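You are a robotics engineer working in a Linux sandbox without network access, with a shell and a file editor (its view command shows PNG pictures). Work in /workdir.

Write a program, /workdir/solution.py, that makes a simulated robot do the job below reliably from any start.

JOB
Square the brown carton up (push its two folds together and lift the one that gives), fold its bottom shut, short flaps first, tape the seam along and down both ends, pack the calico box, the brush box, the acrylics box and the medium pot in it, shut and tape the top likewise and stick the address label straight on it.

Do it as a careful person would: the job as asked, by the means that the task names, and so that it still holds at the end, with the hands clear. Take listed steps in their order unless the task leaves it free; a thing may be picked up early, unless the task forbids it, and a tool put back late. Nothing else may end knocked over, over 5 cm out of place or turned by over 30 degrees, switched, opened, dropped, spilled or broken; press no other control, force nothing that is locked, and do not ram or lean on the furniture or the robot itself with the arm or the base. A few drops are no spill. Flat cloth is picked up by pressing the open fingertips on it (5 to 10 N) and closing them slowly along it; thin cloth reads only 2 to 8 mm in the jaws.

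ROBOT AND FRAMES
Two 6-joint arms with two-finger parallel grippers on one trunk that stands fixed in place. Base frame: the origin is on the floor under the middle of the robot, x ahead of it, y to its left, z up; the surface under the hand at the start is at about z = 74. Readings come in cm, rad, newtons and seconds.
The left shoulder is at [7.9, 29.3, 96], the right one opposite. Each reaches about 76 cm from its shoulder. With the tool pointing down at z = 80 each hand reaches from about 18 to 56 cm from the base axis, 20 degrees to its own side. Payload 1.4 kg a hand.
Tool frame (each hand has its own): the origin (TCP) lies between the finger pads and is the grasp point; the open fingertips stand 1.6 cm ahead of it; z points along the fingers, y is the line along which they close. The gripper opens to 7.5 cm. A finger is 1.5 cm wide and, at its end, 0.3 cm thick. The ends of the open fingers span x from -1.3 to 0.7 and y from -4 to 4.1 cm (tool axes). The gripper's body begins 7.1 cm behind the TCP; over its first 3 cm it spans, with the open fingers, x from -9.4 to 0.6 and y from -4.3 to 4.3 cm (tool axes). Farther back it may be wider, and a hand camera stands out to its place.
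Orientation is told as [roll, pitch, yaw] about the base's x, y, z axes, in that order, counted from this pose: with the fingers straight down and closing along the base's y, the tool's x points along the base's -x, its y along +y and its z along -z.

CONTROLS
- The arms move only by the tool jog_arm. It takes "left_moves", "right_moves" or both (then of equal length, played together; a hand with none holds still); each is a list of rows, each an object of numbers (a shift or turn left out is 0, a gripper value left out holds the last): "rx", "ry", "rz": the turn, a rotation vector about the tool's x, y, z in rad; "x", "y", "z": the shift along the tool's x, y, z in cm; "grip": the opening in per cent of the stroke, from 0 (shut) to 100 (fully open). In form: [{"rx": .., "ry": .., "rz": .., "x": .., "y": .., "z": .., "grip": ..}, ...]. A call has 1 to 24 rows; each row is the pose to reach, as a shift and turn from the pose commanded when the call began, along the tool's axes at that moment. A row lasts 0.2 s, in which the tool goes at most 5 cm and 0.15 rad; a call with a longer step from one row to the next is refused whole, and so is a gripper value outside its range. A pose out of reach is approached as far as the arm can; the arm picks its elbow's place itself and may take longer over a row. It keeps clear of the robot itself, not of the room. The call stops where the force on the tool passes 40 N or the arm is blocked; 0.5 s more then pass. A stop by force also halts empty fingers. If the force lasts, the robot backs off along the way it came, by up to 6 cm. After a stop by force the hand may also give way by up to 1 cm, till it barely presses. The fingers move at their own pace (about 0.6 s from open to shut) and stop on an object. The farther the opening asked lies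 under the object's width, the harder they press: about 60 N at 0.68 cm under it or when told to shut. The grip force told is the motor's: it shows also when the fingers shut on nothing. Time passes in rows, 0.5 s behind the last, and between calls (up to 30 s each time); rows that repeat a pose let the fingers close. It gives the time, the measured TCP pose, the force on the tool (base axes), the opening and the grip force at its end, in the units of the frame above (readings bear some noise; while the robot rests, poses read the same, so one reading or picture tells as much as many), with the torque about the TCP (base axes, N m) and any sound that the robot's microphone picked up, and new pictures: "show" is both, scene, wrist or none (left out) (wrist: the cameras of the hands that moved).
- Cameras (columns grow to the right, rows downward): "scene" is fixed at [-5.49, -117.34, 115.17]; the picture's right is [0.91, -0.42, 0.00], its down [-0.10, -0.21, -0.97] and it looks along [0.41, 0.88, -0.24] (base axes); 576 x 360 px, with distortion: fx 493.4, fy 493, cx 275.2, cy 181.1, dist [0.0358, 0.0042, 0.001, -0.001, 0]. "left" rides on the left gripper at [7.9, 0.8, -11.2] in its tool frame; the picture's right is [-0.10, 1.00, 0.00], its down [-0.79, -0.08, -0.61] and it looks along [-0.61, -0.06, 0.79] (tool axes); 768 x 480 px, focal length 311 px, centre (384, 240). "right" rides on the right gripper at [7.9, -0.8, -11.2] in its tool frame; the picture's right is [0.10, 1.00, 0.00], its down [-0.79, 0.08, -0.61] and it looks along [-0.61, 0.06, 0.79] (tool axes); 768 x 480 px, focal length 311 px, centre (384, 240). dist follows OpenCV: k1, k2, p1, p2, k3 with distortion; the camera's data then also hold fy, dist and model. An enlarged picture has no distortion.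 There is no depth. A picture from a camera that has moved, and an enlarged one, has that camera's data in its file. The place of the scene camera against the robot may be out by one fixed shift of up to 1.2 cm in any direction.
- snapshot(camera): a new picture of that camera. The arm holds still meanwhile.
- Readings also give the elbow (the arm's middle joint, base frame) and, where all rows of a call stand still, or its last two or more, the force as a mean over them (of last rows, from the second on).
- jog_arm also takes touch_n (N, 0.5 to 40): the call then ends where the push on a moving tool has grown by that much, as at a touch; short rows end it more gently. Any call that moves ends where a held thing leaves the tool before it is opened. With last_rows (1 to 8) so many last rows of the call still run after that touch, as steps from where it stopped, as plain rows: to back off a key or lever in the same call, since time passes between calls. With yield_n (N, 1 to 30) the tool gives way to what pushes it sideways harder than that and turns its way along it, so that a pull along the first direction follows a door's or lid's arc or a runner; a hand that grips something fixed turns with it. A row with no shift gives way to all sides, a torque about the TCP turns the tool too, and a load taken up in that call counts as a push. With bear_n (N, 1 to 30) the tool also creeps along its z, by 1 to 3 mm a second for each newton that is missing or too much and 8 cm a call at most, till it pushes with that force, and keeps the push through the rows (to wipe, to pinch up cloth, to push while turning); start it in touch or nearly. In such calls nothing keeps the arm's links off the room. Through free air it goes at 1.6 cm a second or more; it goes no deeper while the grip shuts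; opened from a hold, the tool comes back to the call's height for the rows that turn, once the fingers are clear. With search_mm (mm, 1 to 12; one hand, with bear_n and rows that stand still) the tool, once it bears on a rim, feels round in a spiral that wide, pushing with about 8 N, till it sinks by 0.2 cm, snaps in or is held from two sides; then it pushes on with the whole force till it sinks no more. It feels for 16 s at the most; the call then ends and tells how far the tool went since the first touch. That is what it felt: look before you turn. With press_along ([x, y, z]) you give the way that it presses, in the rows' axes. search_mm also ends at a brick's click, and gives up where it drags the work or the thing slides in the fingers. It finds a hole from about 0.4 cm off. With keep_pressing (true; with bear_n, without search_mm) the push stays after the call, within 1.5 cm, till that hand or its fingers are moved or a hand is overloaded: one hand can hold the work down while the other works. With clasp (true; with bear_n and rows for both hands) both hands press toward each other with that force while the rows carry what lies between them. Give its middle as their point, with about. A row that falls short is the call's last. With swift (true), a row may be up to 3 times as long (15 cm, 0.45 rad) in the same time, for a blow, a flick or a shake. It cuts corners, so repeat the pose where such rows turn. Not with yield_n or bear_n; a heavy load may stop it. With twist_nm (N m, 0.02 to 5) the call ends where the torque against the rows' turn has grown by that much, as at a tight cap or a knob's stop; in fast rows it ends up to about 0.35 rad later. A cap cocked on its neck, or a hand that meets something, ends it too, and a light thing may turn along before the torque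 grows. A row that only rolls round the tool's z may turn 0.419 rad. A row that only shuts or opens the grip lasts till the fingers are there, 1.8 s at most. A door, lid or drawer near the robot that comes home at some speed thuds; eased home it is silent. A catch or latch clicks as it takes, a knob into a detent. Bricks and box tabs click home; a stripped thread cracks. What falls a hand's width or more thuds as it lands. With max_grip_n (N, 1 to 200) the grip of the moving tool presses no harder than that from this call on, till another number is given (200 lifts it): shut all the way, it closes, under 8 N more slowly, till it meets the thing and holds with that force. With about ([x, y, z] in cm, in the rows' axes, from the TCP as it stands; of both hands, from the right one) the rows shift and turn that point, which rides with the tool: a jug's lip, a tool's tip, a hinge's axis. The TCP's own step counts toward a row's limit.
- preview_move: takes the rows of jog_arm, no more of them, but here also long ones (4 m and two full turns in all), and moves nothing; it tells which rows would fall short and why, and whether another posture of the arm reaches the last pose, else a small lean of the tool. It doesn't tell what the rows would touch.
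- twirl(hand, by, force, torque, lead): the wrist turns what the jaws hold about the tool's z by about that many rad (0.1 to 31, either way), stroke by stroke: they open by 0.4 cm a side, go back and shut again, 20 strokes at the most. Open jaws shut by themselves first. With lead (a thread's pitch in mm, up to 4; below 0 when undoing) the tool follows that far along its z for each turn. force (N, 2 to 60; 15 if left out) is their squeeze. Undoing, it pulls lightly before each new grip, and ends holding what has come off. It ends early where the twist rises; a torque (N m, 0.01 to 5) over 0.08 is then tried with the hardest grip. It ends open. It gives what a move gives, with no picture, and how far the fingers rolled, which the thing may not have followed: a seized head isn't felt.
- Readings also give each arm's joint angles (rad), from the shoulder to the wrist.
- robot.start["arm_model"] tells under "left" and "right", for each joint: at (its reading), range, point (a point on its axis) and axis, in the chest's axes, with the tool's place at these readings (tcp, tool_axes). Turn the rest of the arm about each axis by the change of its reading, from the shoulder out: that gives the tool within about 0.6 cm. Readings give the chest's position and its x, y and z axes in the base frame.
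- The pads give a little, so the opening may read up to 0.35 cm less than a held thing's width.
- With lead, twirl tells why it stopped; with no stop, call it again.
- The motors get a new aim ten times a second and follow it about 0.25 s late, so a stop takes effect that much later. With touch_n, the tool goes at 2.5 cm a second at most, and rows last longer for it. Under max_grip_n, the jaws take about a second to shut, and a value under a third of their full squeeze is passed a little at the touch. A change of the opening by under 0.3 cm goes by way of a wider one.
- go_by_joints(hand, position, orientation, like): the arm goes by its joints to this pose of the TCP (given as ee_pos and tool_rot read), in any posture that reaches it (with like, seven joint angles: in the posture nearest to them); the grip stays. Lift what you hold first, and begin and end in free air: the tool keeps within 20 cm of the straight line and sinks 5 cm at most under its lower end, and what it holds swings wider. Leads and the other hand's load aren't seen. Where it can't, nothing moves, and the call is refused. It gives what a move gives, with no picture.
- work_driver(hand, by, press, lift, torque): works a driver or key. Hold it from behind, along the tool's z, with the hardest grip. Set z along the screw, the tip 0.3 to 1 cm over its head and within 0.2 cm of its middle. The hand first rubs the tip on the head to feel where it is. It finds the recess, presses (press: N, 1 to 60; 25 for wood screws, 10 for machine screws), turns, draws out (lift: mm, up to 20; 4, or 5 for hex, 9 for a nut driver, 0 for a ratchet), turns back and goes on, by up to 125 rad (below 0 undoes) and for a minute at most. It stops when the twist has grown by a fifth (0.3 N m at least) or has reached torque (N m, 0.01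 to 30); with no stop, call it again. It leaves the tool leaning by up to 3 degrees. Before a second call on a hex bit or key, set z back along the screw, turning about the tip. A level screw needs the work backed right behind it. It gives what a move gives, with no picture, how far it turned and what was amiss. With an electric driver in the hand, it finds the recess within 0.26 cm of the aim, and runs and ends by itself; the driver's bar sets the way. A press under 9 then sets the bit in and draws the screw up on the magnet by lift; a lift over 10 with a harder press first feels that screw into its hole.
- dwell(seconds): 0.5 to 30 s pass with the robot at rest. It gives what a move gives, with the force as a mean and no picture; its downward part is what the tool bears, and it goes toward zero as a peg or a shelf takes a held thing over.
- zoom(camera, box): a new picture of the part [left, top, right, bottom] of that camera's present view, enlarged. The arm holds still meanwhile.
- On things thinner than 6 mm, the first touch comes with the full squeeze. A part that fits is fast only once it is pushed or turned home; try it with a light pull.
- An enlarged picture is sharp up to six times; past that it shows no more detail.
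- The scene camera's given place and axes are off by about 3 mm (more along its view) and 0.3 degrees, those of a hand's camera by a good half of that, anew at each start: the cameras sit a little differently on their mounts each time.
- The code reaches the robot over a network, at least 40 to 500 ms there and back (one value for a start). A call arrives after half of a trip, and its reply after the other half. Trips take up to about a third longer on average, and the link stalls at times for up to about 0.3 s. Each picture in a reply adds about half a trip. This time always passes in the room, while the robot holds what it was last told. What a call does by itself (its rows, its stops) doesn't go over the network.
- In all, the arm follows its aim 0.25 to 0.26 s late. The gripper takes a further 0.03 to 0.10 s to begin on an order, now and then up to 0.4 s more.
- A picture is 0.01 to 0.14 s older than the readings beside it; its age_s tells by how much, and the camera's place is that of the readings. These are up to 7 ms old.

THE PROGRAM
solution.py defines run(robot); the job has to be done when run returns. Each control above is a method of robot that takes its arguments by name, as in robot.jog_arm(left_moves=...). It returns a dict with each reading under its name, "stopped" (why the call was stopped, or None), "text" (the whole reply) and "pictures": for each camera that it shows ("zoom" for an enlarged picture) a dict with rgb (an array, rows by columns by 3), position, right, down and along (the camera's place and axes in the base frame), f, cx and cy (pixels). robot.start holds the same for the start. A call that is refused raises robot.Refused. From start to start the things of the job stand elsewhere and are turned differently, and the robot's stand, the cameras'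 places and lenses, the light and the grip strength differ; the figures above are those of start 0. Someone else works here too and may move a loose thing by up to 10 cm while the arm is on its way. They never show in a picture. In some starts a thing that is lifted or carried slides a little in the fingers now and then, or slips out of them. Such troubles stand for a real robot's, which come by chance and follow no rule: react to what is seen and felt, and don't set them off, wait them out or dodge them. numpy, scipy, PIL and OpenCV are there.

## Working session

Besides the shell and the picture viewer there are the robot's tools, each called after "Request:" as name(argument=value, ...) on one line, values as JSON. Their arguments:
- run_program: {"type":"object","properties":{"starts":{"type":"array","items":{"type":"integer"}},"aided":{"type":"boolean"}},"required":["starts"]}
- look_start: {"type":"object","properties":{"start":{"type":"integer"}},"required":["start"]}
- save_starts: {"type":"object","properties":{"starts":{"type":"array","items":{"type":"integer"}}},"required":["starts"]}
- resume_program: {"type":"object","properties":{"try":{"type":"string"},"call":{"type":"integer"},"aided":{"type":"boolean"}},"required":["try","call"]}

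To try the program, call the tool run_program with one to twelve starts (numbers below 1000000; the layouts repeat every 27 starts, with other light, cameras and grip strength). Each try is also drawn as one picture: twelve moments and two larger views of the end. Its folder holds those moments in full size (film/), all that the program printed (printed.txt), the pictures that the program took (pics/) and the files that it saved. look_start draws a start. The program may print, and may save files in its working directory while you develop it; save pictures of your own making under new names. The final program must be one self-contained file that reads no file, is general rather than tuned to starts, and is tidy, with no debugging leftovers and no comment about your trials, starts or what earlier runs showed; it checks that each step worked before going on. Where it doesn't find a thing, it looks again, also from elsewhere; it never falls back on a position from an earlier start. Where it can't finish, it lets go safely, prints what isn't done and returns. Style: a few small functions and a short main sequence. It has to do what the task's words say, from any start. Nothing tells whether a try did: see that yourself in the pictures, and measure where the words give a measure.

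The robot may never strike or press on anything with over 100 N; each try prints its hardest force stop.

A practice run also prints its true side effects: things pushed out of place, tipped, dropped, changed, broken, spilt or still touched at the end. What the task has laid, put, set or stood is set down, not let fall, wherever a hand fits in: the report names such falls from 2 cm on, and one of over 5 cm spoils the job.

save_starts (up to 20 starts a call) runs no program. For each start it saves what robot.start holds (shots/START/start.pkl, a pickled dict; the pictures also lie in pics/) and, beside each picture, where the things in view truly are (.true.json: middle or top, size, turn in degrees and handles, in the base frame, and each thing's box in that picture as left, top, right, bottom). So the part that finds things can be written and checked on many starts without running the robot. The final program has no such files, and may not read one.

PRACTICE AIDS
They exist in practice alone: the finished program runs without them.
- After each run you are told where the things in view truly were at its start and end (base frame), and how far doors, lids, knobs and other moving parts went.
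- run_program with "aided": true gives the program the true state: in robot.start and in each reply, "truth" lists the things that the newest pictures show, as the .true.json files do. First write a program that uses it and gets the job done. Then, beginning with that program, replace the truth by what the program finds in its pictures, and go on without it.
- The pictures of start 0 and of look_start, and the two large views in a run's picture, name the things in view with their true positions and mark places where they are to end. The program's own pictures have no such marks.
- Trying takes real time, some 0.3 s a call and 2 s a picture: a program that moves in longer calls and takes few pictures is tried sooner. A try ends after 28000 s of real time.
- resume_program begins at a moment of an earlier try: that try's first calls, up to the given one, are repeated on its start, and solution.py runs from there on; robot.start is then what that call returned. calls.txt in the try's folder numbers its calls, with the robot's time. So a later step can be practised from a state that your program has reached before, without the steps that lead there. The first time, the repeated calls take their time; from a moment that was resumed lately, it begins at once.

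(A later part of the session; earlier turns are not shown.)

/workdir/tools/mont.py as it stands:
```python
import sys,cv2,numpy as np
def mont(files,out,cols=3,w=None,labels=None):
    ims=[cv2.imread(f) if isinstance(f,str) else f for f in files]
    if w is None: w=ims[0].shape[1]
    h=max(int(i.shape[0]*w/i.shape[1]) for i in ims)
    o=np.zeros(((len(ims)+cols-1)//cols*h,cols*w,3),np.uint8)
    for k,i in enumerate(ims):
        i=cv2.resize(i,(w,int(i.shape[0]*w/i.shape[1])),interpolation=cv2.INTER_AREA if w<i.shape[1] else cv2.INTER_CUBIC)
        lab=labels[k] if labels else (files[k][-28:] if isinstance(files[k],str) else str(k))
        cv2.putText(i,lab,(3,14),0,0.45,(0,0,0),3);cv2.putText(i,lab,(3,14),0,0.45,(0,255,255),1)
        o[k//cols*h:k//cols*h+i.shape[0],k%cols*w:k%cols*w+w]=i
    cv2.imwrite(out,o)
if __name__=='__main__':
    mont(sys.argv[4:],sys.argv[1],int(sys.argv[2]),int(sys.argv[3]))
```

```bash
cd /workdir && cat src/b_calib.py src/c_survey.py
```

```text
# ---------------------------------------------------------------- pictures and calibration

class View:
    """A picture with the place of its camera."""

    def __init__(self, picture, arm=None):
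        self.rgb, self.arm = picture['rgb'], arm
        self.K = np.array([[picture['f'], 0, picture['cx'] - 0.5],
                           [0, picture.get('fy', picture['f']), picture['cy'] - 0.5], [0, 0, 1]])
        self.free = np.full(self.rgb.shape[:2], 255, np.uint8)
        if arm is None:
            self.T = pose(picture['position'], np.array([picture['right'], picture['down'], picture['along']]).T)
            if 'dist' in picture:
                self.rgb = cv2.undistort(self.rgb, self.K, np.array(picture['dist'], float))
        else:
            self.motors, self.grey = arm.joints - arm.offset, arm.grey
            self.T = arm.pose @ arm.camera
            self.mask_gripper(arm)

    def mask_gripper(self, arm):
        half = arm.width / 2
        finger = np.array([[x, half + y, z] for xs, ys, z in (((-1.5, 0.9), (-0.3, 0.7), 2.0),
                                                            ((-9.4, 1.0), (-0.3, 2.2), -6.5))
                           for x in xs for y in ys])
        body = [[x, y, z] for x in (-9.4, 1.0) for y in (-max(half + 2.2, 4.4), max(half + 2.2, 4.4))
                for z in (-6.6, -12)]
        for part in (finger, finger * [1, -1, 1], body):
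            hull = cv2.convexHull(self.project(apply(arm.pose, part)).astype(np.int32))
            cv2.fillConvexPoly(self.free, hull, 0)

    def project(self, points):
        p = apply(inv(self.T), points) @ self.K.T
        return p[..., :2] / np.maximum(p[..., 2:], 0.5)

    def rays(self, pixels):
        pixels = np.asarray(pixels, float)
        ones = np.ones(pixels.shape[:-1] + (1,))
        return np.concatenate([pixels, ones], -1) @ np.linalg.inv(self.K).T @ self.T[:3, :3].T

    def on_level(self, pixels, z):
        rays = self.rays(pixels)
        return self.T[:3, 3] + rays * (z - self.T[2, 3]) / np.minimum(rays[..., 2:], -1e-3)

    def flatten(self, frame, size, scale):
        """The picture as it lies in a frame's xy plane (columns x, rows y), and where it is valid."""
        H = self.K @ (inv(self.T) @ frame)[:3, [0, 1, 3]] / [scale, scale, 1]
        shape = int(size[0] * scale), int(size[1] * scale)
        flat = cv2.warpPerspective(self.rgb, H, shape, flags=cv2.WARP_INVERSE_MAP | cv2.INTER_LINEAR)
        valid = cv2.warpPerspective(self.free, H, shape, flags=cv2.WARP_INVERSE_MAP | cv2.INTER_NEAREST)
        rows, columns = np.ogrid[:shape[1], :shape[0]]
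        valid[H[2, 0] * columns + H[2, 1] * rows + H[2, 2] < 1] = 0
        return flat, valid


def landmarks(view):
    """SIFT features of a picture, found in its view from above."""
    frame, scale = shift(10, -70, TABLE + 1.5), 8.0
    flat, valid = view.flatten(frame, (80, 115), scale)
    keys, codes = cv2.SIFT_create(1200, contrastThreshold=0.015).detectAndCompute(
        flat[:, :, 1], cv2.erode(valid, np.ones((9, 9))))
    keep = [i for i, key in enumerate(keys) if key.size < 13]
    places = apply(frame, np.reshape([(*keys[i].pt, 0) for i in keep], (-1, 3)) / scale)
    return dict(places=places, pixels=view.project(places), codes=codes[keep] if keep else np.zeros((0, 128)),
                angles=np.array([keys[i].angle for i in keep]))


def match(a, b, K):
    """Index pairs of the features that two pictures share."""
    none = np.zeros((0, 2), int)
    if min(len(a['codes']), len(b['codes'])) < 15:
        return none
    d = (a['codes'] ** 2).sum(1)[:, None] + (b['codes'] ** 2).sum(1) - 2 * a['codes'] @ b['codes'].T
    d[np.abs(wrap(a['angles'][:, None] - b['angles'])) > 30] = 1e9
    for axis in (0, 1):
        d[np.abs(a['places'][:, axis, None] - b['places'][:, axis]) > 14] = 1e9
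    i, j = np.arange(len(d)), d.argmin(1)
    good = (d[i, j] < 0.6 * np.partition(d, 1, axis=1)[:, 1]) & (d[i, j] < 260 ** 2) & (d.argmin(0)[j] == i)
    i, j = i[good], j[good]
    if len(i) < 12:
        return none
    fits = cv2.findEssentialMat(a['pixels'][i], b['pixels'][j], K, cv2.RANSAC, 0.999, 1.0)[1]
    return none if fits is None or np.count_nonzero(fits) < 10 else np.c_[i, j][fits.ravel() > 0]


def tracks(views):
    """Features seen in three pictures or more: rough places, and (picture, feature, pixel) sightings."""
    marks = [landmarks(view) for view in views]
    first = np.cumsum([0] + [len(m['pixels']) for m in marks])
    links = np.concatenate([match(marks[a], marks[b], views[a].K) + first[[a, b]]
                            for a, b in itertools.combinations(range(len(views)), 2)])
    graph = sparse.coo_matrix((np.ones(len(links)), links.T), shape=(first[-1],) * 2)
    label = connected_components(graph, directed=False)[1]
    owner = np.repeat(np.arange(len(views)), np.diff(first))
    pixels, places = (np.concatenate([m[key] for m in marks]) for key in ('pixels', 'places'))
    groups = [np.flatnonzero(label == k) for k in np.flatnonzero(np.bincount(label) >= 3)]
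    groups = [g for g in groups if len(set(owner[g])) == len(g)]
    if len(groups) < 30:
        raise Unfinished('the cameras show too little to calibrate the arms')
    seen = np.concatenate(groups)
    feature = np.repeat(np.arange(len(groups)), [len(g) for g in groups])
    return np.array([places[g].mean(0) for g in groups]), owner[seen], feature, pixels[seen]


def error_prior(views):
    """Inverse covariance of each picture's six joint errors and three shifts.

    One arm's pictures share their zero errors, and these leave the fingertips within millimetres."""
    zero = np.diag(np.r_[np.radians([0.6, 0.5, 0.6, 2.3, 2.3, 2.5]), 0.17, 0.17, 0.2] ** 2)
    scatter = np.diag(np.r_[np.radians([0.17, 0.17, 0.17, 0.3, 0.3, 0.45]), 0.05, 0.05, 0.05] ** 2)
    covariance = np.kron(np.eye(len(views)), scatter)
    for arm in {view.arm for view in views}:
        T, points, axes = arm.chain(np.array([0.1, 0.5, 1.58, 1.08, 1.65, 0.4]))
        tie = np.eye(9)
        tie[6:, :6] = -np.cross(axes, T[:3, 3] - points).T
        own = [float(view.arm is arm) for view in views]
        covariance += np.kron(np.outer(own, own), tie @ zero @ tie.T)
    return np.linalg.inv(covariance)


def calibrate(views):
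    """Bundle adjustment for the arms' zero errors; it also corrects the pictures' places."""
    X, picture, feature, pixels = tracks(views)
    K, prior, errors = views[0].K, error_prior(views), np.zeros((len(views), 9))
    for step in range(30):
        chains = [v.arm.chain(v.motors + e[:6]) for v, e in zip(views, errors)]
        for view, chain, error in zip(views, chains, errors):
            view.T = shift(*error[6:]) @ chain[0] @ view.arm.camera
        T = np.array([v.T for v in views])[picture]
        points, axes = (np.array([c[k] for c in chains])[picture] for k in (1, 2))
        p = np.einsum('nji,nj->ni', T[:, :3, :3], X[feature] - T[:, :3, 3])
        miss = p[:, :2] / p[:, 2:] * K[0, 0] + K[:2, 2] - pixels
        weight = 1.5 / np.sqrt(1 + (miss ** 2).sum(1) / max(0.7, 40 * 0.75 ** step) ** 2)
        lens = np.concatenate([np.broadcast_to(np.eye(2), (len(p), 2, 2)), -p[:, :2, None] / p[:, 2:, None]], 2)
        JX = lens * (K[0, 0] * weight / p[:, 2])[:, None, None] @ T[:, :3, :3].transpose(0, 2, 1)
        Jq = np.concatenate([-JX @ np.cross(axes, X[feature][:, None] - points).transpose(0, 2, 1), -JX], 2)
        change, moved = schur_step(Jq, JX, miss * weight[:, None], picture, feature, prior, errors)
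        errors, X = errors + change, X + np.clip(moved, -4, 4)
    for arm in {view.arm for view in views}:
        mean = np.mean([e for v, e in zip(views, errors) if v.arm is arm], axis=0)
        arm.offset, arm.drift, arm.goal = mean[:6], mean[6:], arm.goal + mean[:6]


def schur_step(Jq, JX, miss, picture, feature, prior, errors):
    """One Gauss-Newton step for the pictures' errors and the features' places."""
    (n, k), m = errors.shape, feature.max() + 1
    U, V, W = np.zeros((n, k, n, k)), np.tile(np.eye(3) * 1e-3, (m, 1, 1)), np.zeros((m, n, k, 3))
    gq, gX = np.zeros((n, k)), np.zeros((m, 3))
    np.add.at(U, (picture, slice(None), picture), Jq.transpose(0, 2, 1) @ Jq)
    np.add.at(V, feature, JX.transpose(0, 2, 1) @ JX)
    np.add.at(W, (feature, picture), Jq.transpose(0, 2, 1) @ JX)
    np.add.at(gq, picture, np.einsum('nij,ni->nj', Jq, miss))
    np.add.at(gX, feature, np.einsum('nij,ni->nj', JX, miss))
    W, V = W.reshape(m, k * n, 3), np.linalg.inv(V)
    WV = W @ V
    S = U.reshape(k * n, k * n) + prior - np.tensordot(WV, W, ([0, 2], [0, 2]))
    change = -np.linalg.solve(S, gq.ravel() + prior @ errors.ravel() - np.einsum('mij,mj->i', WV, gX))
    return change.reshape(n, k), -np.einsum('mij,mj->mi', V, gX + change @ W)


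SURVEY = {'left': [[0.21, -0.39, 2.58, 0.19, 1.08, 0.49], [-0.14, -0.49, 2.1, 1.19, 0.86, 0.14],
                   [0.91, -0.3, 1.88, 1.25, 2.25, 0.07], [1.14, -0.61, 2.64, 0.71, 2.29, -0.9],
                   [0.48, 0.34, 1.12, 1.43, 1.8, -1.06]],
          'right': [[0.4, 0.45, 1.16, 1.39, 1.44, 0.19], [0.94, -0.56, 2.48, 0.68, 2.34, 0.11],
                    [-0.09, -1.0, 2.5, 1.01, 1.18, -1.67], [-0.35, -0.1, 2.27, 1.23, 0.59, -1.22],
                    [-0.27, 0.26, 1.86, 1.34, 1.0, -0.25]]}
OVERVIEW = {'left': [[40, 22, TABLE], [45, 4, TABLE]], 'right': [[50, -24, TABLE], [60, -52, TABLE]]}


def survey(rig):
    """Look at the table from several postures and calibrate the arms on these pictures."""
    views = [View(rig.robot.start['pictures'][hand], rig.arms[hand]) for hand in HANDS]
    postures = [SURVEY[hand] + [rig.arms[hand].vantage(point, 42) for point in OVERVIEW[hand]] for hand in HANDS]
    for left, right in zip(*postures):
        rig.swing(left, right, hold=4)
        views += [rig.look(hand) for hand in HANDS]
    calibrate(views)
    return views
```

```bash
cd /workdir && cat src/d_see.py src/e_things.py
```

```text
# ---------------------------------------------------------------- finding shapes in pictures

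TINTS = {'table': (-0.19, 0.18, 0.8), 'card': (0.15, -0.27, 0.7), 'tape': (0.36, -0.55, 0.6),
         'cream': (-0.04, -0.07, 1.15), 'red': (0.75, -0.1, 0.55), 'blue': (-0.52, 0.48, 0.4),
         'green': (-0.55, -0.3, 0.4), 'white': (-0.1, 0.12, 1.35), 'black': (-0.07, 0.09, 0.15),
         'grey': (0.01, -0.01, 0.15)}   # log red and blue over green, and log brightness, against the gripper


def tint(rgb):
    return np.log(rgb + 4.0) @ np.array([[1, 0, 1 / 3], [-1, -1, 1 / 3], [0, 1, 1 / 3]])


def likeness(view, rgb, names):
    """How likely it is that pixels of a view have one of the named colours."""
    weights = np.array([1, 1, 0.25]) / 0.07
    known = np.array(list(TINTS.values())) * weights
    odds = (tint(rgb) - tint(view.grey)) * weights @ known.T - (known ** 2).sum(1) / 2
    odds = np.exp(odds - odds.max(-1, keepdims=True))
    return odds @ np.isin(list(TINTS), names) / odds.sum(-1)


def chart(views, names, frame, size, scale):
    """For each cell of a plane: in how many views it has a named colour, and in how many it is seen."""
    votes, seen = np.zeros((2, int(size[1] * scale), int(size[0] * scale)), np.float32)
    for view in views:
        flat, valid = view.flatten(frame, size, scale)
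        votes[valid > 0] += likeness(view, flat[valid > 0], names)
        seen += valid > 0
    return votes, seen


def prism(outline, low, high):
    return np.array([[x, y, z] for z in (low, high) for x, y in outline], float)


def block(xs, ys, zs):
    return prism([(xs[0], ys[0]), (xs[1], ys[0]), (xs[1], ys[1]), (xs[0], ys[1])], *zs)


def drum(x, y, radius, zs):
    return prism([(x, y) + radius * toward(a, 0)[:2] for a in range(0, 360, 20)], *zs)


def spot(views, names, slices, middle, reach, bearings):
    """The x, y and bearing at which level slices (height, outlines) best match a colour."""
    scale, half = 2, int(max(np.abs(o[:, :2]).max() for _, outlines in slices for o in outlines) * 1.3) + 3
    corner, size = np.subtract(middle[:2], reach + half), [2 * (reach + half)] * 2
    charts = [chart(views, names, shift(*corner, TABLE + z), size, scale) for z, _ in slices]
    charts = [(votes - 0.4 * seen) / (seen + 0.5) for votes, seen in charts]
    found = []
    for bearing in bearings:
        score = 0
        for evidence, (_, outlines) in zip(charts, slices):
            inside = np.zeros([2 * half * scale + 1] * 2, np.float32)
            for outline in outlines:
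                cells = (apply(turn('z', bearing), outline)[:, :2] + half) * scale
                cv2.fillConvexPoly(inside, cv2.convexHull(cells.round().astype(np.int32)), 1)
            rim = cv2.dilate(inside, cv2.getStructuringElement(cv2.MORPH_ELLIPSE, (7, 7))) - inside
            score = score + cv2.matchTemplate(evidence, inside / inside.sum() - rim / rim.sum(), cv2.TM_CCORR)
        _, best, _, cell = cv2.minMaxLoc(score)
        found.append((best, *corner + half + np.array(cell) / scale, bearing))
    return max(found)[1:]


def first_hit(solids, eye, rays):
    """How far along each ray it meets the first of some prisms."""
    nearest = np.full(len(rays), np.inf)
    for solid in solids:
        low, high = np.split(solid, 2)
        up = high[:1] - low[:1]
        normals = unit(np.r_[np.cross(np.roll(low, -1, 0) - low, up), up, -up])
        slopes = rays @ normals.T + 1e-12
        meets = (((np.r_[low, high[:1], low[:1]] - eye) * normals).sum(1) - 0.02) / slopes
        enter, leave = np.where(slopes < 0, meets, 0).max(1), np.where(slopes > 0, meets, np.inf).min(1)
        nearest = np.where(enter < leave, np.minimum(nearest, enter), nearest)
    return nearest


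def edge_marks(solids, spacing):
    """Marks along the edges of prisms, as weights of their corners, and the like for the edges' directions."""
    corners, marks, along, first = np.concatenate(solids), [], [], 0
    pick = np.eye(len(corners))
    for n in (len(solid) // 2 for solid in solids):
        for i in range(n):
            for a, b in first + np.array([(i, (i + 1) % n), (n + i, n + (i + 1) % n), (i, n + i)][:2 + (n == 4)]):
                count = round(np.linalg.norm(corners[a] - corners[b]) / spacing)
                marks += [pick[a] + (pick[b] - pick[a]) * (k + 0.5) / count for k in range(count)]
                along += [pick[b] - pick[a]] * count
        first += 2 * n
    return np.array(marks), np.array(along)


def edges_near(view, names, solids, points, along, span):
    """Which edge marks a view sees, their normals, which lie on the outline, and edge strength across them."""
    eye, pixels = view.T[:3, 3], view.project(points)
    normals = unit(view.project(points + 0.01 * along) - pixels + 1e-9)[:, ::-1] * [1, -1]
    ahead, behind = (np.isfinite(first_hit(solids, eye, view.rays(pixels + s * normals))) for s in (1.5, -1.5))
    normals[ahead] *= -1
    grid = (pixels[:, None] + normals[:, None] * np.arange(-span - 3, span + 4)[:, None]).astype(np.float32)
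    rgb = cv2.remap(view.rgb, grid, None, cv2.INTER_LINEAR).astype(float)
    free = cv2.remap(view.free, grid, None, cv2.INTER_NEAREST) > 0
    seen = (first_hit(solids, eye, points - eye) > 1) & free[:, span] & free[:, span + 6]
    like, outline = likeness(view, rgb, names), ahead != behind
    step = np.linalg.norm(rgb[:, 4:-2] - rgb[:, 2:-4], axis=2) * free[:, 6:] * free[:, :-6]
    peak = cv2.dilate(step, np.ones((1, 5)))
    sides = like[:, :-6] * np.where(outline[:, None], 1 - 0.8 * like[:, 6:], 0.5 * like[:, 6:])
    return seen, normals, outline, sides * (step / (peak + 1e-6)) ** 4 * np.tanh((peak / 20) ** 2)


def fit(views, names, shape, guess, spread, blur=1.0):
    """The parameters at which a shape's edges lie on those in the views, and the share of its outline that does."""
    values = np.array(guess, float)
    marks, along = edge_marks(shape(values), 0.5 if len(shape(values)) < 3 else 1.0)
    for width in np.geomspace(blur, 0.2, 9):
        solids = shape(values)
        corners = np.concatenate(solids)
        points = marks @ corners
        nudged = np.array([marks @ np.concatenate(shape(values + 0.01 * e)) for e in np.diag(spread)])
        normal, pull, support = np.eye(len(values)), (guess - values) / spread, []
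        for view in views:
            scale = view.K[0, 0] / np.maximum(apply(inv(view.T), points)[:, 2:], 8)
            span = int(min(2.2 * width * np.median(scale), 40)) + 3
            seen, normals, outline, strength = edges_near(view, names, solids, points, along @ corners, span)
            offsets = np.arange(-span, span + 1) / scale
            odds = strength * np.exp(-offsets ** 2 / (2 * (width ** 2 + scale ** -2))) * seen[:, None]
            trust = odds.sum(1) / (odds.sum(1) + 0.4)
            miss = (odds * offsets).sum(1) / (odds.sum(1) + 1e-9)
            J = ((view.project(nudged) - view.project(points)) * normals).sum(2).T / scale / 0.01
            normal += J.T * trust @ J / (1.5 * width) ** 2
            pull += J.T * trust @ miss / (1.5 * width) ** 2
            support += list(trust[seen & outline] > 0.4)
        values += 1.3 * np.linalg.solve(normal, pull) * spread
    return values, sum(support) / (len(support) + 8)


# ---------------------------------------------------------------- the things of the job

class Thing:
    """A rigid thing on the table: its prisms, its colours and its x, y and bearing."""

    def __init__(self, name, colours, solids, symmetry=180):
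        self.name, self.colours, self.solids, self.symmetry = name, colours, solids, symmetry
        self.size = np.ptp(solids[0], axis=0)
        self.values = np.array([45.0, -20.0, 0.0])

    @property
    def pose(self):
        return on_table(*self.values[:3])

    def shape(self, values):
        return [apply(on_table(*values), solid) for solid in self.solids]

    def bulk(self):
        return self.solids

    def find(self, views, reach):
        """Search so far round its last place; tells whether it is there."""
        levels = {z for solid in self.solids for z in solid[:, 2]}
        slices = [(z, [solid for solid in self.solids if z in solid[:, 2]]) for z in levels]
        guess = spot(views, self.colours, slices, self.values, reach, range(-90, self.symmetry - 90, 6))
        values, self.support = fit(views[-4:], self.colours, self.shape, np.array(guess), np.array([1, 1, 6]), 0.6)
        if self.support > 0.45:
            self.values = values
        return self.support > 0.45


def box(name, colour, length, width, height):
    return Thing(name, [colour], [block((-length / 2, length / 2), (-width / 2, width / 2), (0, height))])


class Gun(Thing):
    ROLLER = np.array([14.15, -5.05, 2.75])

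    def __init__(self):
        super().__init__('tape gun', ['red'], [block((-15.35, -3.4), (-2.8, -0.6), (1.1, 4.7)),
                                              drum(3.7, 1.0, 3.6, (5.2, 5.4))], 360)

    def bulk(self):
        return [self.solids[0], drum(3.7, 1.0, 5.3, (0, 5.4)), block((6, 15.4), (-6.3, -1), (0, 5.4))]


class Label(Thing):
    def __init__(self):
        super().__init__('address label', ['white'], [block((-4.5, 4.5), (-3, 3), (7.42, 7.52))])

    def bulk(self):
        return self.solids + [block((-2.1, 9.7), (-6, 6), (0, 7.5))]


class Carton(Thing):
    """The carton: x, y and bearing of its middle, the angle of its walls and those of its eight flaps.

    Its x runs along its length, away from the left arm. Lying, its first four flaps face the robot."""
    FAR, LEFT, NEAR, RIGHT = range(4)

    def __init__(self):
        self.name, self.colours, self.stance = 'carton', ['card', 'tape'], 'lying'
        self.values = np.r_[45.0, -20.0, -90.0, 2.0, np.zeros(8)]

    def body(self, values):
        """The frame in the middle of the walls, with its z toward the first four flaps."""
        height = {'lying': 0.35 + 7.5 * np.sin(np.radians(values[3])), 'bottom up': 12.4, 'upright': 5.15}
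        return on_table(*values[:3]) @ shift(z=height[self.stance]) @ turn('x', 90 * (self.stance == 'lying'))

    def shape(self, values):
        across, solids = 7.5 * toward(values[3], 0), []
        for side, middle in enumerate(([11, 0, 0], across, [-11, 0, 0], -across)):
            half, rim, bearing = (11, 4.8, 90 * side) if side % 2 else (7.5, 4.45, values[3] + 90 * side - 90)
            wall = self.body(values) @ shift(*middle) @ turn('z', bearing)
            solids.append(apply(wall, block((0, 0.35), (-half, half), (-rim, rim))))
            for end in (0, 1):
                hinge = wall @ turn('x', 180 * end) @ shift(z=rim) @ turn('y', -values[4 + 4 * end + side])
                solids.append(apply(hinge, block((0, 0.35), (0.3 - half, half - 0.3), (0, 7.5))))
        return solids

    def bulk(self):
        return [apply(inv(self.pose), np.concatenate(self.shape(self.values)))]

    def find(self, views, reach, walls=3, flaps=6):
        """Search round its last place, with walls and flaps so many degrees in doubt."""
        corners = self.bulk()[0]
        top = corners[:, 2].max() if self.stance == 'lying' else self.body(self.values)[2, 3] - TABLE + 4.8
        slices = [(z, [corners[np.abs(corners[:, 2] - z) < 1.6]]) for z in (0.3, top)]
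        turns = np.arange(-3, 3.1, 0.4) * min(reach, 15)
        guess = np.r_[spot(views, self.colours, slices, self.values, reach, self.values[2] + turns), self.values[3:]]
        spread = np.r_[1.5, 1.5, 6, walls, np.full(4, flaps), np.full(4, min(flaps, 6))]
        values, self.support = fit(views[-4:], self.colours, self.shape, guess, spread, 1.5)
        if self.support > 0.45:
            self.values = values
        return self.support > 0.45


def goods():
    return [box('calico box', 'cream', 17, 4, 3.6), box('brush box', 'red', 16.5, 3, 2),
            box('acrylics box', 'blue', 10, 5.2, 3.4), Thing('medium pot', ['green'], [drum(0, 0, 2.2, (0, 3.8))], 6)]
```

```bash
cd /workdir && cat src/z_dev.py exp/common.py mk show tools/env.py tools/t_find.py tools/dry.py
```

```text
# ================================================================ DEV HARNESS
import pickle, os, traceback, time
np.set_printoptions(precision=1, suppress=True, linewidth=220)
_out = None
def print(*a):
    global _out
    if _out is None: _out = open('out.txt', 'a')
    _out.write(' '.join(str(x) for x in a) + '\n'); _out.flush()
class Rec:
    def __init__(s, robot, n=0):
        s.__dict__.update(r=robot, n=n, start=robot.start, Refused=robot.Refused, truth={}, t=robot.start.get('time', 0), log=[], fresh=set())
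        s.note(robot.start)
    def note(s, r):
        s.fresh = set()
        for t in r.get('truth', []):
            k = t['name'].replace('brown carton ', ''); s.truth[k] = t; s.fresh.add(k)
        s.t = r.get('time', s.t)
    def __getattr__(s, k):
        if k.startswith('__'): raise AttributeError(k)
        def call(**kw):
            s.n += 1
            r = getattr(s.r, k)(**kw); s.note(r)
            s.log.append((s.n, k, {a: b for a, b in r.items() if a not in ('pictures', 'text')}))
            extra = [l for l in r.get('text', '').split('\n') if not l.startswith(('time', 'left_', 'right_', 'chest', 'left joints', 'right joints', 'stops so')) and 'it has an f' not in l and l]
            if extra and k != 'snapshot': print(f'   [{s.n}] !!', ' / '.join(extra)[:300])
            return r
        return call
G = {}
def state():
    R = G['rec']; T = R.truth; o = ''
    f = lambda k: (f"{T[k]['now']:.0f}" + ('' if k in R.fresh else '?')) if k in T else '-'
    if 'brown carton' in T:
        c = T['brown carton']; o += f"C{c['centre']} y{c['yaw']:.0f} t{c['tilt']}{'' if 'brown carton' in R.fresh else '?'} "
    if T:
        o += 'W ' + ' '.join(f(k + ' wall') for k in ('left', 'back', 'right'))
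        for e in ('bottom', 'top'): o += f' {e[0].upper()} ' + ' '.join(k[0] + f(f'{k} {e} flap') for k in ('left', 'right', 'front', 'back'))
    return o
def say(tag, *hands):
    R = G['rec']; rig = G['rig']; o = f'[{R.n} {R.t:.0f}s] {tag}'
    for h in hands:
        a = rig.arms[{'l': 'left', 'r': 'right'}.get(h, h)]; g = a.fk(a.goal)
        o += f" | {h[0]} {a.pose[:3,3]} d{a.pose[:3,3]-g[:3,3]} a{np.degrees(rotvec(a.pose@inv(g)))} F{a.force.round(0)} w{a.width}"
    print(o, '|', state())
def shot(tag, at=None, r=22, cams=()):
    R = G['rec']
    if at is not None:
        v = G['scene']; u = v.project(at); s = r * v.K[0, 0] / np.linalg.norm(np.array(at) - v.T[:3, 3]); s = min(s, 287)
        x, y = np.clip(u[0], s, 576 - s), np.clip(u[1], s / 1.6, 360 - s / 1.6)
        p = R.zoom(camera='scene', box=[float(b) for b in (x - s, y - s / 1.6, x + s, y + s / 1.6)])['pictures']['zoom']
        keep(tag + '_s', View(p))
    for c in cams: keep(tag + '_' + c[0], G['rig'].look({'l': 'left', 'r': 'right', 's': 'scene'}.get(c, c)))
def keep(tag, view):
    R = G['rec']; os.makedirs('v', exist_ok=True)
    cv2.imwrite(f'v/{R.n:03d}_{tag}.jpg', view.rgb[:, :, ::-1], [1, 95])
    d = dict(view.__dict__); d['arm'] = None; d['hand'] = view.arm.hand if view.arm else None; d['truth'] = {k: R.truth[k] for k in R.fresh}
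    d['poses'] = {h: a.pose for h, a in G['rig'].arms.items()}; d['joints'] = {h: a.joints for h, a in G['rig'].arms.items()}; d['widths'] = {h: a.width for h, a in G['rig'].arms.items()}
    d['rgb'] = cv2.imencode('.png', view.rgb)[1]; d['free'] = cv2.imencode('.png', view.free)[1]
    d = {k: v for k, v in d.items() if not k.startswith('_')}
    pickle.dump(d, open(f'v/{R.n:03d}_{tag}.pkl', 'wb'))
def checkpoint(name, S):
    R = G['rec']; rig = G['rig']
    pickle.dump(dict(n=R.n, arms={h: a.__dict__ for h, a in rig.arms.items()}, S=S, truth=R.truth, start=G['start']), open(f'ck_{name}.pkl', 'wb'))
    print(f'== checkpoint {name} at call {R.n}, {R.t:.0f} s, real {time.time()-G["t0"]:.0f}')
def run(robot):
    G['t0'] = time.time(); cv2.setNumThreads(1)
    ck = pickle.load(open(RESUME, 'rb')) if RESUME else None
    G['rec'] = R = Rec(robot, ck['n'] if ck else 0)
    G['start'] = R.start = ck['start'] if ck else robot.start
    G['rig'] = rig = Rig(R); G['scene'] = View(R.start['pictures']['scene']); S = {}
    if ck:
        for h, d in ck['arms'].items(): a = rig.arms[h]; a.__dict__.update({'sent': d['aim'], **d}); a.give = d.get('give', a.strain(a.goal))
        R.truth = {**ck['truth'], **R.truth}; S = ck['S']
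    try:
        experiment(rig, S)
    except Exception:
        print(traceback.format_exc())
    print(f'end {R.n} calls {R.t:.0f} s real {time.time()-G["t0"]:.0f} cpu {time.process_time():.0f}')
    pickle.dump(R.log, open('log.pkl', 'wb'))
def TR(k): return G['rec'].truth[k]
def flat_frame():
    # origin: on the table under the front wall's middle; x away from the robot, y to the left
    t=TR('front bottom flap'); c=np.array(TR('brown carton')['centre']); p=np.array(TR('back wall')['pivot'])
    y=unit((c-p)*[1,1,0]); return pose([c[0],c[1],74],np.c_[np.cross(y,[0,0,1]),y,[0,0,1]])
def tipF(arm,F,own=TIP): return apply(inv(F)@arm.pose,own).round(2).tolist()
def cam_at(arm,eye,target):
    best=None
    for a in range(0,360,20):
        z=unit(np.subtract(target,eye)); x=unit(np.cross(z,[np.cos(np.radians(a)),np.sin(np.radians(a)),0]))
        T=pose(eye,np.c_[x,np.cross(z,x),z])@turn('x',-24)@inv(arm.camera); q,room=arm.ik(T)
        low=apply(T,[[0,4,1.6],[0,-4,1.6],[-9.4,5,-7],[-9.4,-5,-7]])
        if low[:,2].min()<82: room-=5
        if best is None or room>best[0]: best=room,T
    print('room',best[0]); return best[1]
def zoomw(tag,arm,at,s=112):
    v=View(G['start']['pictures'][arm.hand],arm); u=v.project(at); u=np.clip(u,[s,s/1.6],[768-s,480-s/1.6])
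    p=G['rec'].zoom(camera=arm.hand,box=[float(b) for b in (u[0]-s,u[1]-s/1.6,u[0]+s,u[1]+s/1.6)])['pictures']['zoom']; keep(tag,View(p,arm))
def spit(c,psi): return shift(*c)@turn('z',psi)@turn('y',90)   # z along the axis, x down
def truthK(end='bottom'):
    T=G['rec'].truth; R=G['rec']
    p={k:np.array(T[f'{k} {end} flap']['pivot']) for k in('left','right','front','back')}; stale=[k for k in p if f'{k} {end} flap' not in R.fresh]
    if stale: print('stale',stale)
    c=(p['left']+p['right'])/2; h=wrap(heading(p['right']-p['left'])+45,180)-45; print('C',c,round(h)); return shift(*c[:2],74)@turn('z',h)
dirn=lambda h,p:(turn('z',h)@turn('y',p))[:3,0]
def onflap(a,r,o): s,c=np.sin(np.radians(a)),np.cos(np.radians(a)); return -r*s+o*c, r*c+o*s
ROLLER=np.array([14.15,-5.05,2.75])
def gunC(x,z,th,y=0): return shift(x,y,z)@turn('y',-th)@pose([0,0,0],np.array([[0,0,-1],[1,0,0],[0,-1,0]]).T)@shift(*-ROLLER)
def gun_truth(): t=TR('red tape gun'); return shift(*t['centre'][:2],74)@turn('z',t['yaw'])
def others():
    R=G['rec']
    for k in R.fresh:
        if 'tape' in k: print('   ',k,{a:b for a,b in R.truth[k].items() if a not in('name','box')})
def roller(C,held):
    R=G['rig'].right; T=inv(C)@R.pose@held; p=apply(T,ROLLER); x=T[:3,0]; z=T[:3,2]
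    return f'roller {p} th {np.degrees(np.arctan2(x[0],-x[2])):.0f} axis yaw {np.degrees(np.arcsin(z[0])):.0f} tilt {np.degrees(np.arcsin(z[2])):.0f} felt {R.felt()@C[:3,:3]}'
#!/bin/bash
# usage: ./mk exp/file.py [checkpoint.pkl]
cd /workdir
{ echo "import os; os.environ['OPENBLAS_NUM_THREADS']='1'"; cat $(ls src/[a-y]_*.py) src/z_dev.py exp/common.py $1; if [ -n "$2" ]; then echo "RESUME='/workdir/$2'"; else echo "RESUME=None"; fi; } > solution.py
python3 -m py_compile solution.py; date +%T
[ -n "$2" ] && [ -z "$3" ] && python3 tools/dry.py
true
#!/bin/bash
# usage: ./show [cols] [width] [glob]  : montage of the last run's views + its log
cd /workdir; n=$(ls -d runs/* | tail -1 | cut -d_ -f1); date +%T
for d in ${n}_*; do echo "## $d"; cat $d/out.txt; done
python3 -c "import cv2,numpy;cv2.imwrite('tmp/a.png',numpy.zeros((20,20),'uint8'))"; f=$(ls ${n}_*/v/${3:-*}.jpg 2>/dev/null); [ -n "$f" ] && python3 tools/mont.py tmp/a.png ${1:-3} ${2:-512} $f
import glob,os,pickle,sys,json
os.environ['OPENBLAS_NUM_THREADS']='1'
for f in sorted(glob.glob('/workdir/src/[a-y]_*.py')): exec(compile(open(f).read(),f,'exec'))
np.set_printoptions(precision=2,suppress=True,linewidth=220)
sys.path.insert(0,'/workdir/tools')
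from mont import mont
def load(f):
    d=pickle.load(open(f,'rb')); v=View.__new__(View); v.__dict__.update(d)
    v.rgb=cv2.imdecode(d['rgb'],1); v.free=cv2.imdecode(d['free'],0); v.name=f; return v
def start(s): return pickle.load(open(f'/workdir/shots/{s}/start.pkl','rb'))
def truth0(s):
    T={}
    for c in ['scene','left','right']:
        for t in json.load(open(f'/workdir/shots/{s}/pics/000_{c}.true.json'))['things']: T[t['name'].replace('brown carton ','')]=t
    return T
def draw_box(im,v,T,size,col=(0,255,0),k=1):
    P=np.array([[a,b,c] for a in(-1,1) for b in(-1,1) for c in(-1,1)])*np.array(size)/2; uv=((v.project(apply(T,P))+.5)*k-.5)
    for i in range(8):
        for b in(1,2,4):
            if not i&b: cv2.line(im,tuple((uv[i]*16).astype(int).tolist()),tuple((uv[i|b]*16).astype(int).tolist()),col,1,cv2.LINE_AA,4)
def draw_line(im,v,P,col=(0,255,0),closed=False,k=1):
    cv2.polylines(im,[(((v.project(P)+.5)*k-.5)*16).astype(np.int32)],closed,col,1,cv2.LINE_AA,4)

def survey_views(d):
    V=[load(f) for f in sorted(glob.glob(d+'/v/*_sv*.pkl'))]
    for v in V: v.grey=np.median(V[HANDS.index(v.hand)].rgb[380:450,250:500],axis=(0,1))
    return V,pickle.load(open(d+'/ck_cal.pkl','rb'))['truth']
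exec(open('/workdir/tools/env.py').read())
import time
for d in sorted(glob.glob('runs/059_*')):
    V,T=survey_views(d); o=d[14:]+' '; t0=time.process_time()
    for th in goods()+[Gun(),Label(),Carton()]:
        ok=th.find(V,45,*([.01,.01] if th.name=='carton' else [])); t=T[{'tape gun':'red tape gun','carton':'brown carton'}.get(th.name,th.name)]
        c=np.array(t['centre'])+(7.5*toward(t['yaw'],0) if th.name=='carton' else 0); e=th.values[:2]-c[:2]
        o+=f"{th.name[:3]} {e[0]*10:.0f},{e[1]*10:.0f},{wrap(th.values[2]-t['yaw']-90*('label' in th.name),180)*('pot' not in th.name):.0f} ({th.support:.2f}) "
    print(o,round(time.process_time()-t0,1))
# dry run of solution.py with an ideal robot (reach and clearance check)
import sys,pickle,os,numpy as np,re
os.makedirs('/workdir/tmp/dry',exist_ok=True);os.chdir('/workdir/tmp/dry');open('out.txt','w').close()
g={'__name__':'sol'};exec(compile(open('/workdir/solution.py').read(),'/workdir/solution.py','exec'),g)
c=dict(g)
for f in('body','clash'): exec(open(f'/workdir/tools/{f}.py').read(),c)
ck=pickle.load(open(g['RESUME'],'rb')); G=g['G']; G['dry']=True
things=c['truth_bodies'](ck['truth'])
class Fake:
    class Refused(Exception): pass
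    def __init__(s):
        s.start=dict(ck['start']);s.start.pop('truth',None);s.a={h:g['Arm'](h,s.start) for h in g['HANDS']};s.q={h:ck['arms'][h].get('sent',ck['arms'][h]['aim']) for h in s.a};s.w={h:ck['arms'][h]['width'] for h in s.a}
    def jog_arm(s,**k):
        r=dict(s.start,text='',stopped=None); Q={}
        for h,a in s.a.items():
            T=a.fk(s.q[h]);worst=9;A=G['rig'].arms[h];Q[h]=[]
            for m in k.get(h+'_moves',[]):
                s.q[h],room=a.ik(T@g['pose']([m['x'],m['y'],m['z']],g['matrix']([m['rx'],m['ry'],m['rz']])));s.w[h]=m.get('grip',s.w[h]/.075)*.075
                Q[h].append(s.q[h])
                if room<worst: worst,qq=room,s.q[h]
            if worst<0.03: r['text']+=f'limit {h} {qq.round(2).tolist()}\n'
            lag=A.lead*g['FRICTION']/(g['FRICTION']+g['PLAY'])+A.strain(A.goal)
            Q[h]=[q-lag+A.offset-A.bias for q in Q[h] or [s.q[h]]]
            r[h+'_joint angles']=list(np.insert(s.q[h]-lag-A.bias,2,0));r[h+'_gripper_width']=max(s.w[h],2.1 if h=='right' and G.get('held') is not None else 0)
        env=dict(things); env.update(c['carton_bodies'](*G['carton']) if G.get('carton') else {}); W={}
        n=max(map(len,Q.values()))
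        for i in sorted(set(list(range(1,n,2))+[n-1])):
            B={h:c['arm_bodies'](G['rig'].arms[h],Q[h][min(i,len(Q[h])-1)],r[h+'_gripper_width'],G.get('held') if h=='right' else None) for h in Q}
            D={'LR':(c['nearest'](B['left'],B['right']),3)}
            for h in B:
                D[h[0]+'E']=c['nearest'](B[h],env,('tipA','tipB','groller')),0.8; D[h[0]+'T']=c['lowest'](B[h],('tipA','tipB')),1.0; D[h[0]+'K']=c['nearest'](B[h],c['TRUNK'],('upper',)),3
                D[h[0]+'G']=c['nearest']({k:B[h][k] for k in('tipA','tipB')},things),0.8
            for key,(d,lim) in D.items():
                if d[0]<lim and (key not in W or d<W[key]): W[key]=d
        for key,d in W.items(): r['text']+=f'{key} {d[0]:.1f} {d[1]}-{d[2]}\n'
        return r
    def snapshot(s,camera): return dict(pictures=ck['start']['pictures'])
    def zoom(s,camera,box): return dict(pictures={'zoom':ck['start']['pictures']['scene']})
    def dwell(s,seconds): return s.jog_arm()
g['keep']=lambda *a:None
g['run'](Fake())
L=open('out.txt').read().split('\n')
for i,l in enumerate(L):
    if not l.startswith(('[','==')) or '!!' in L[i-1]: print(l[:200 if not l.startswith('[') else 24])
```

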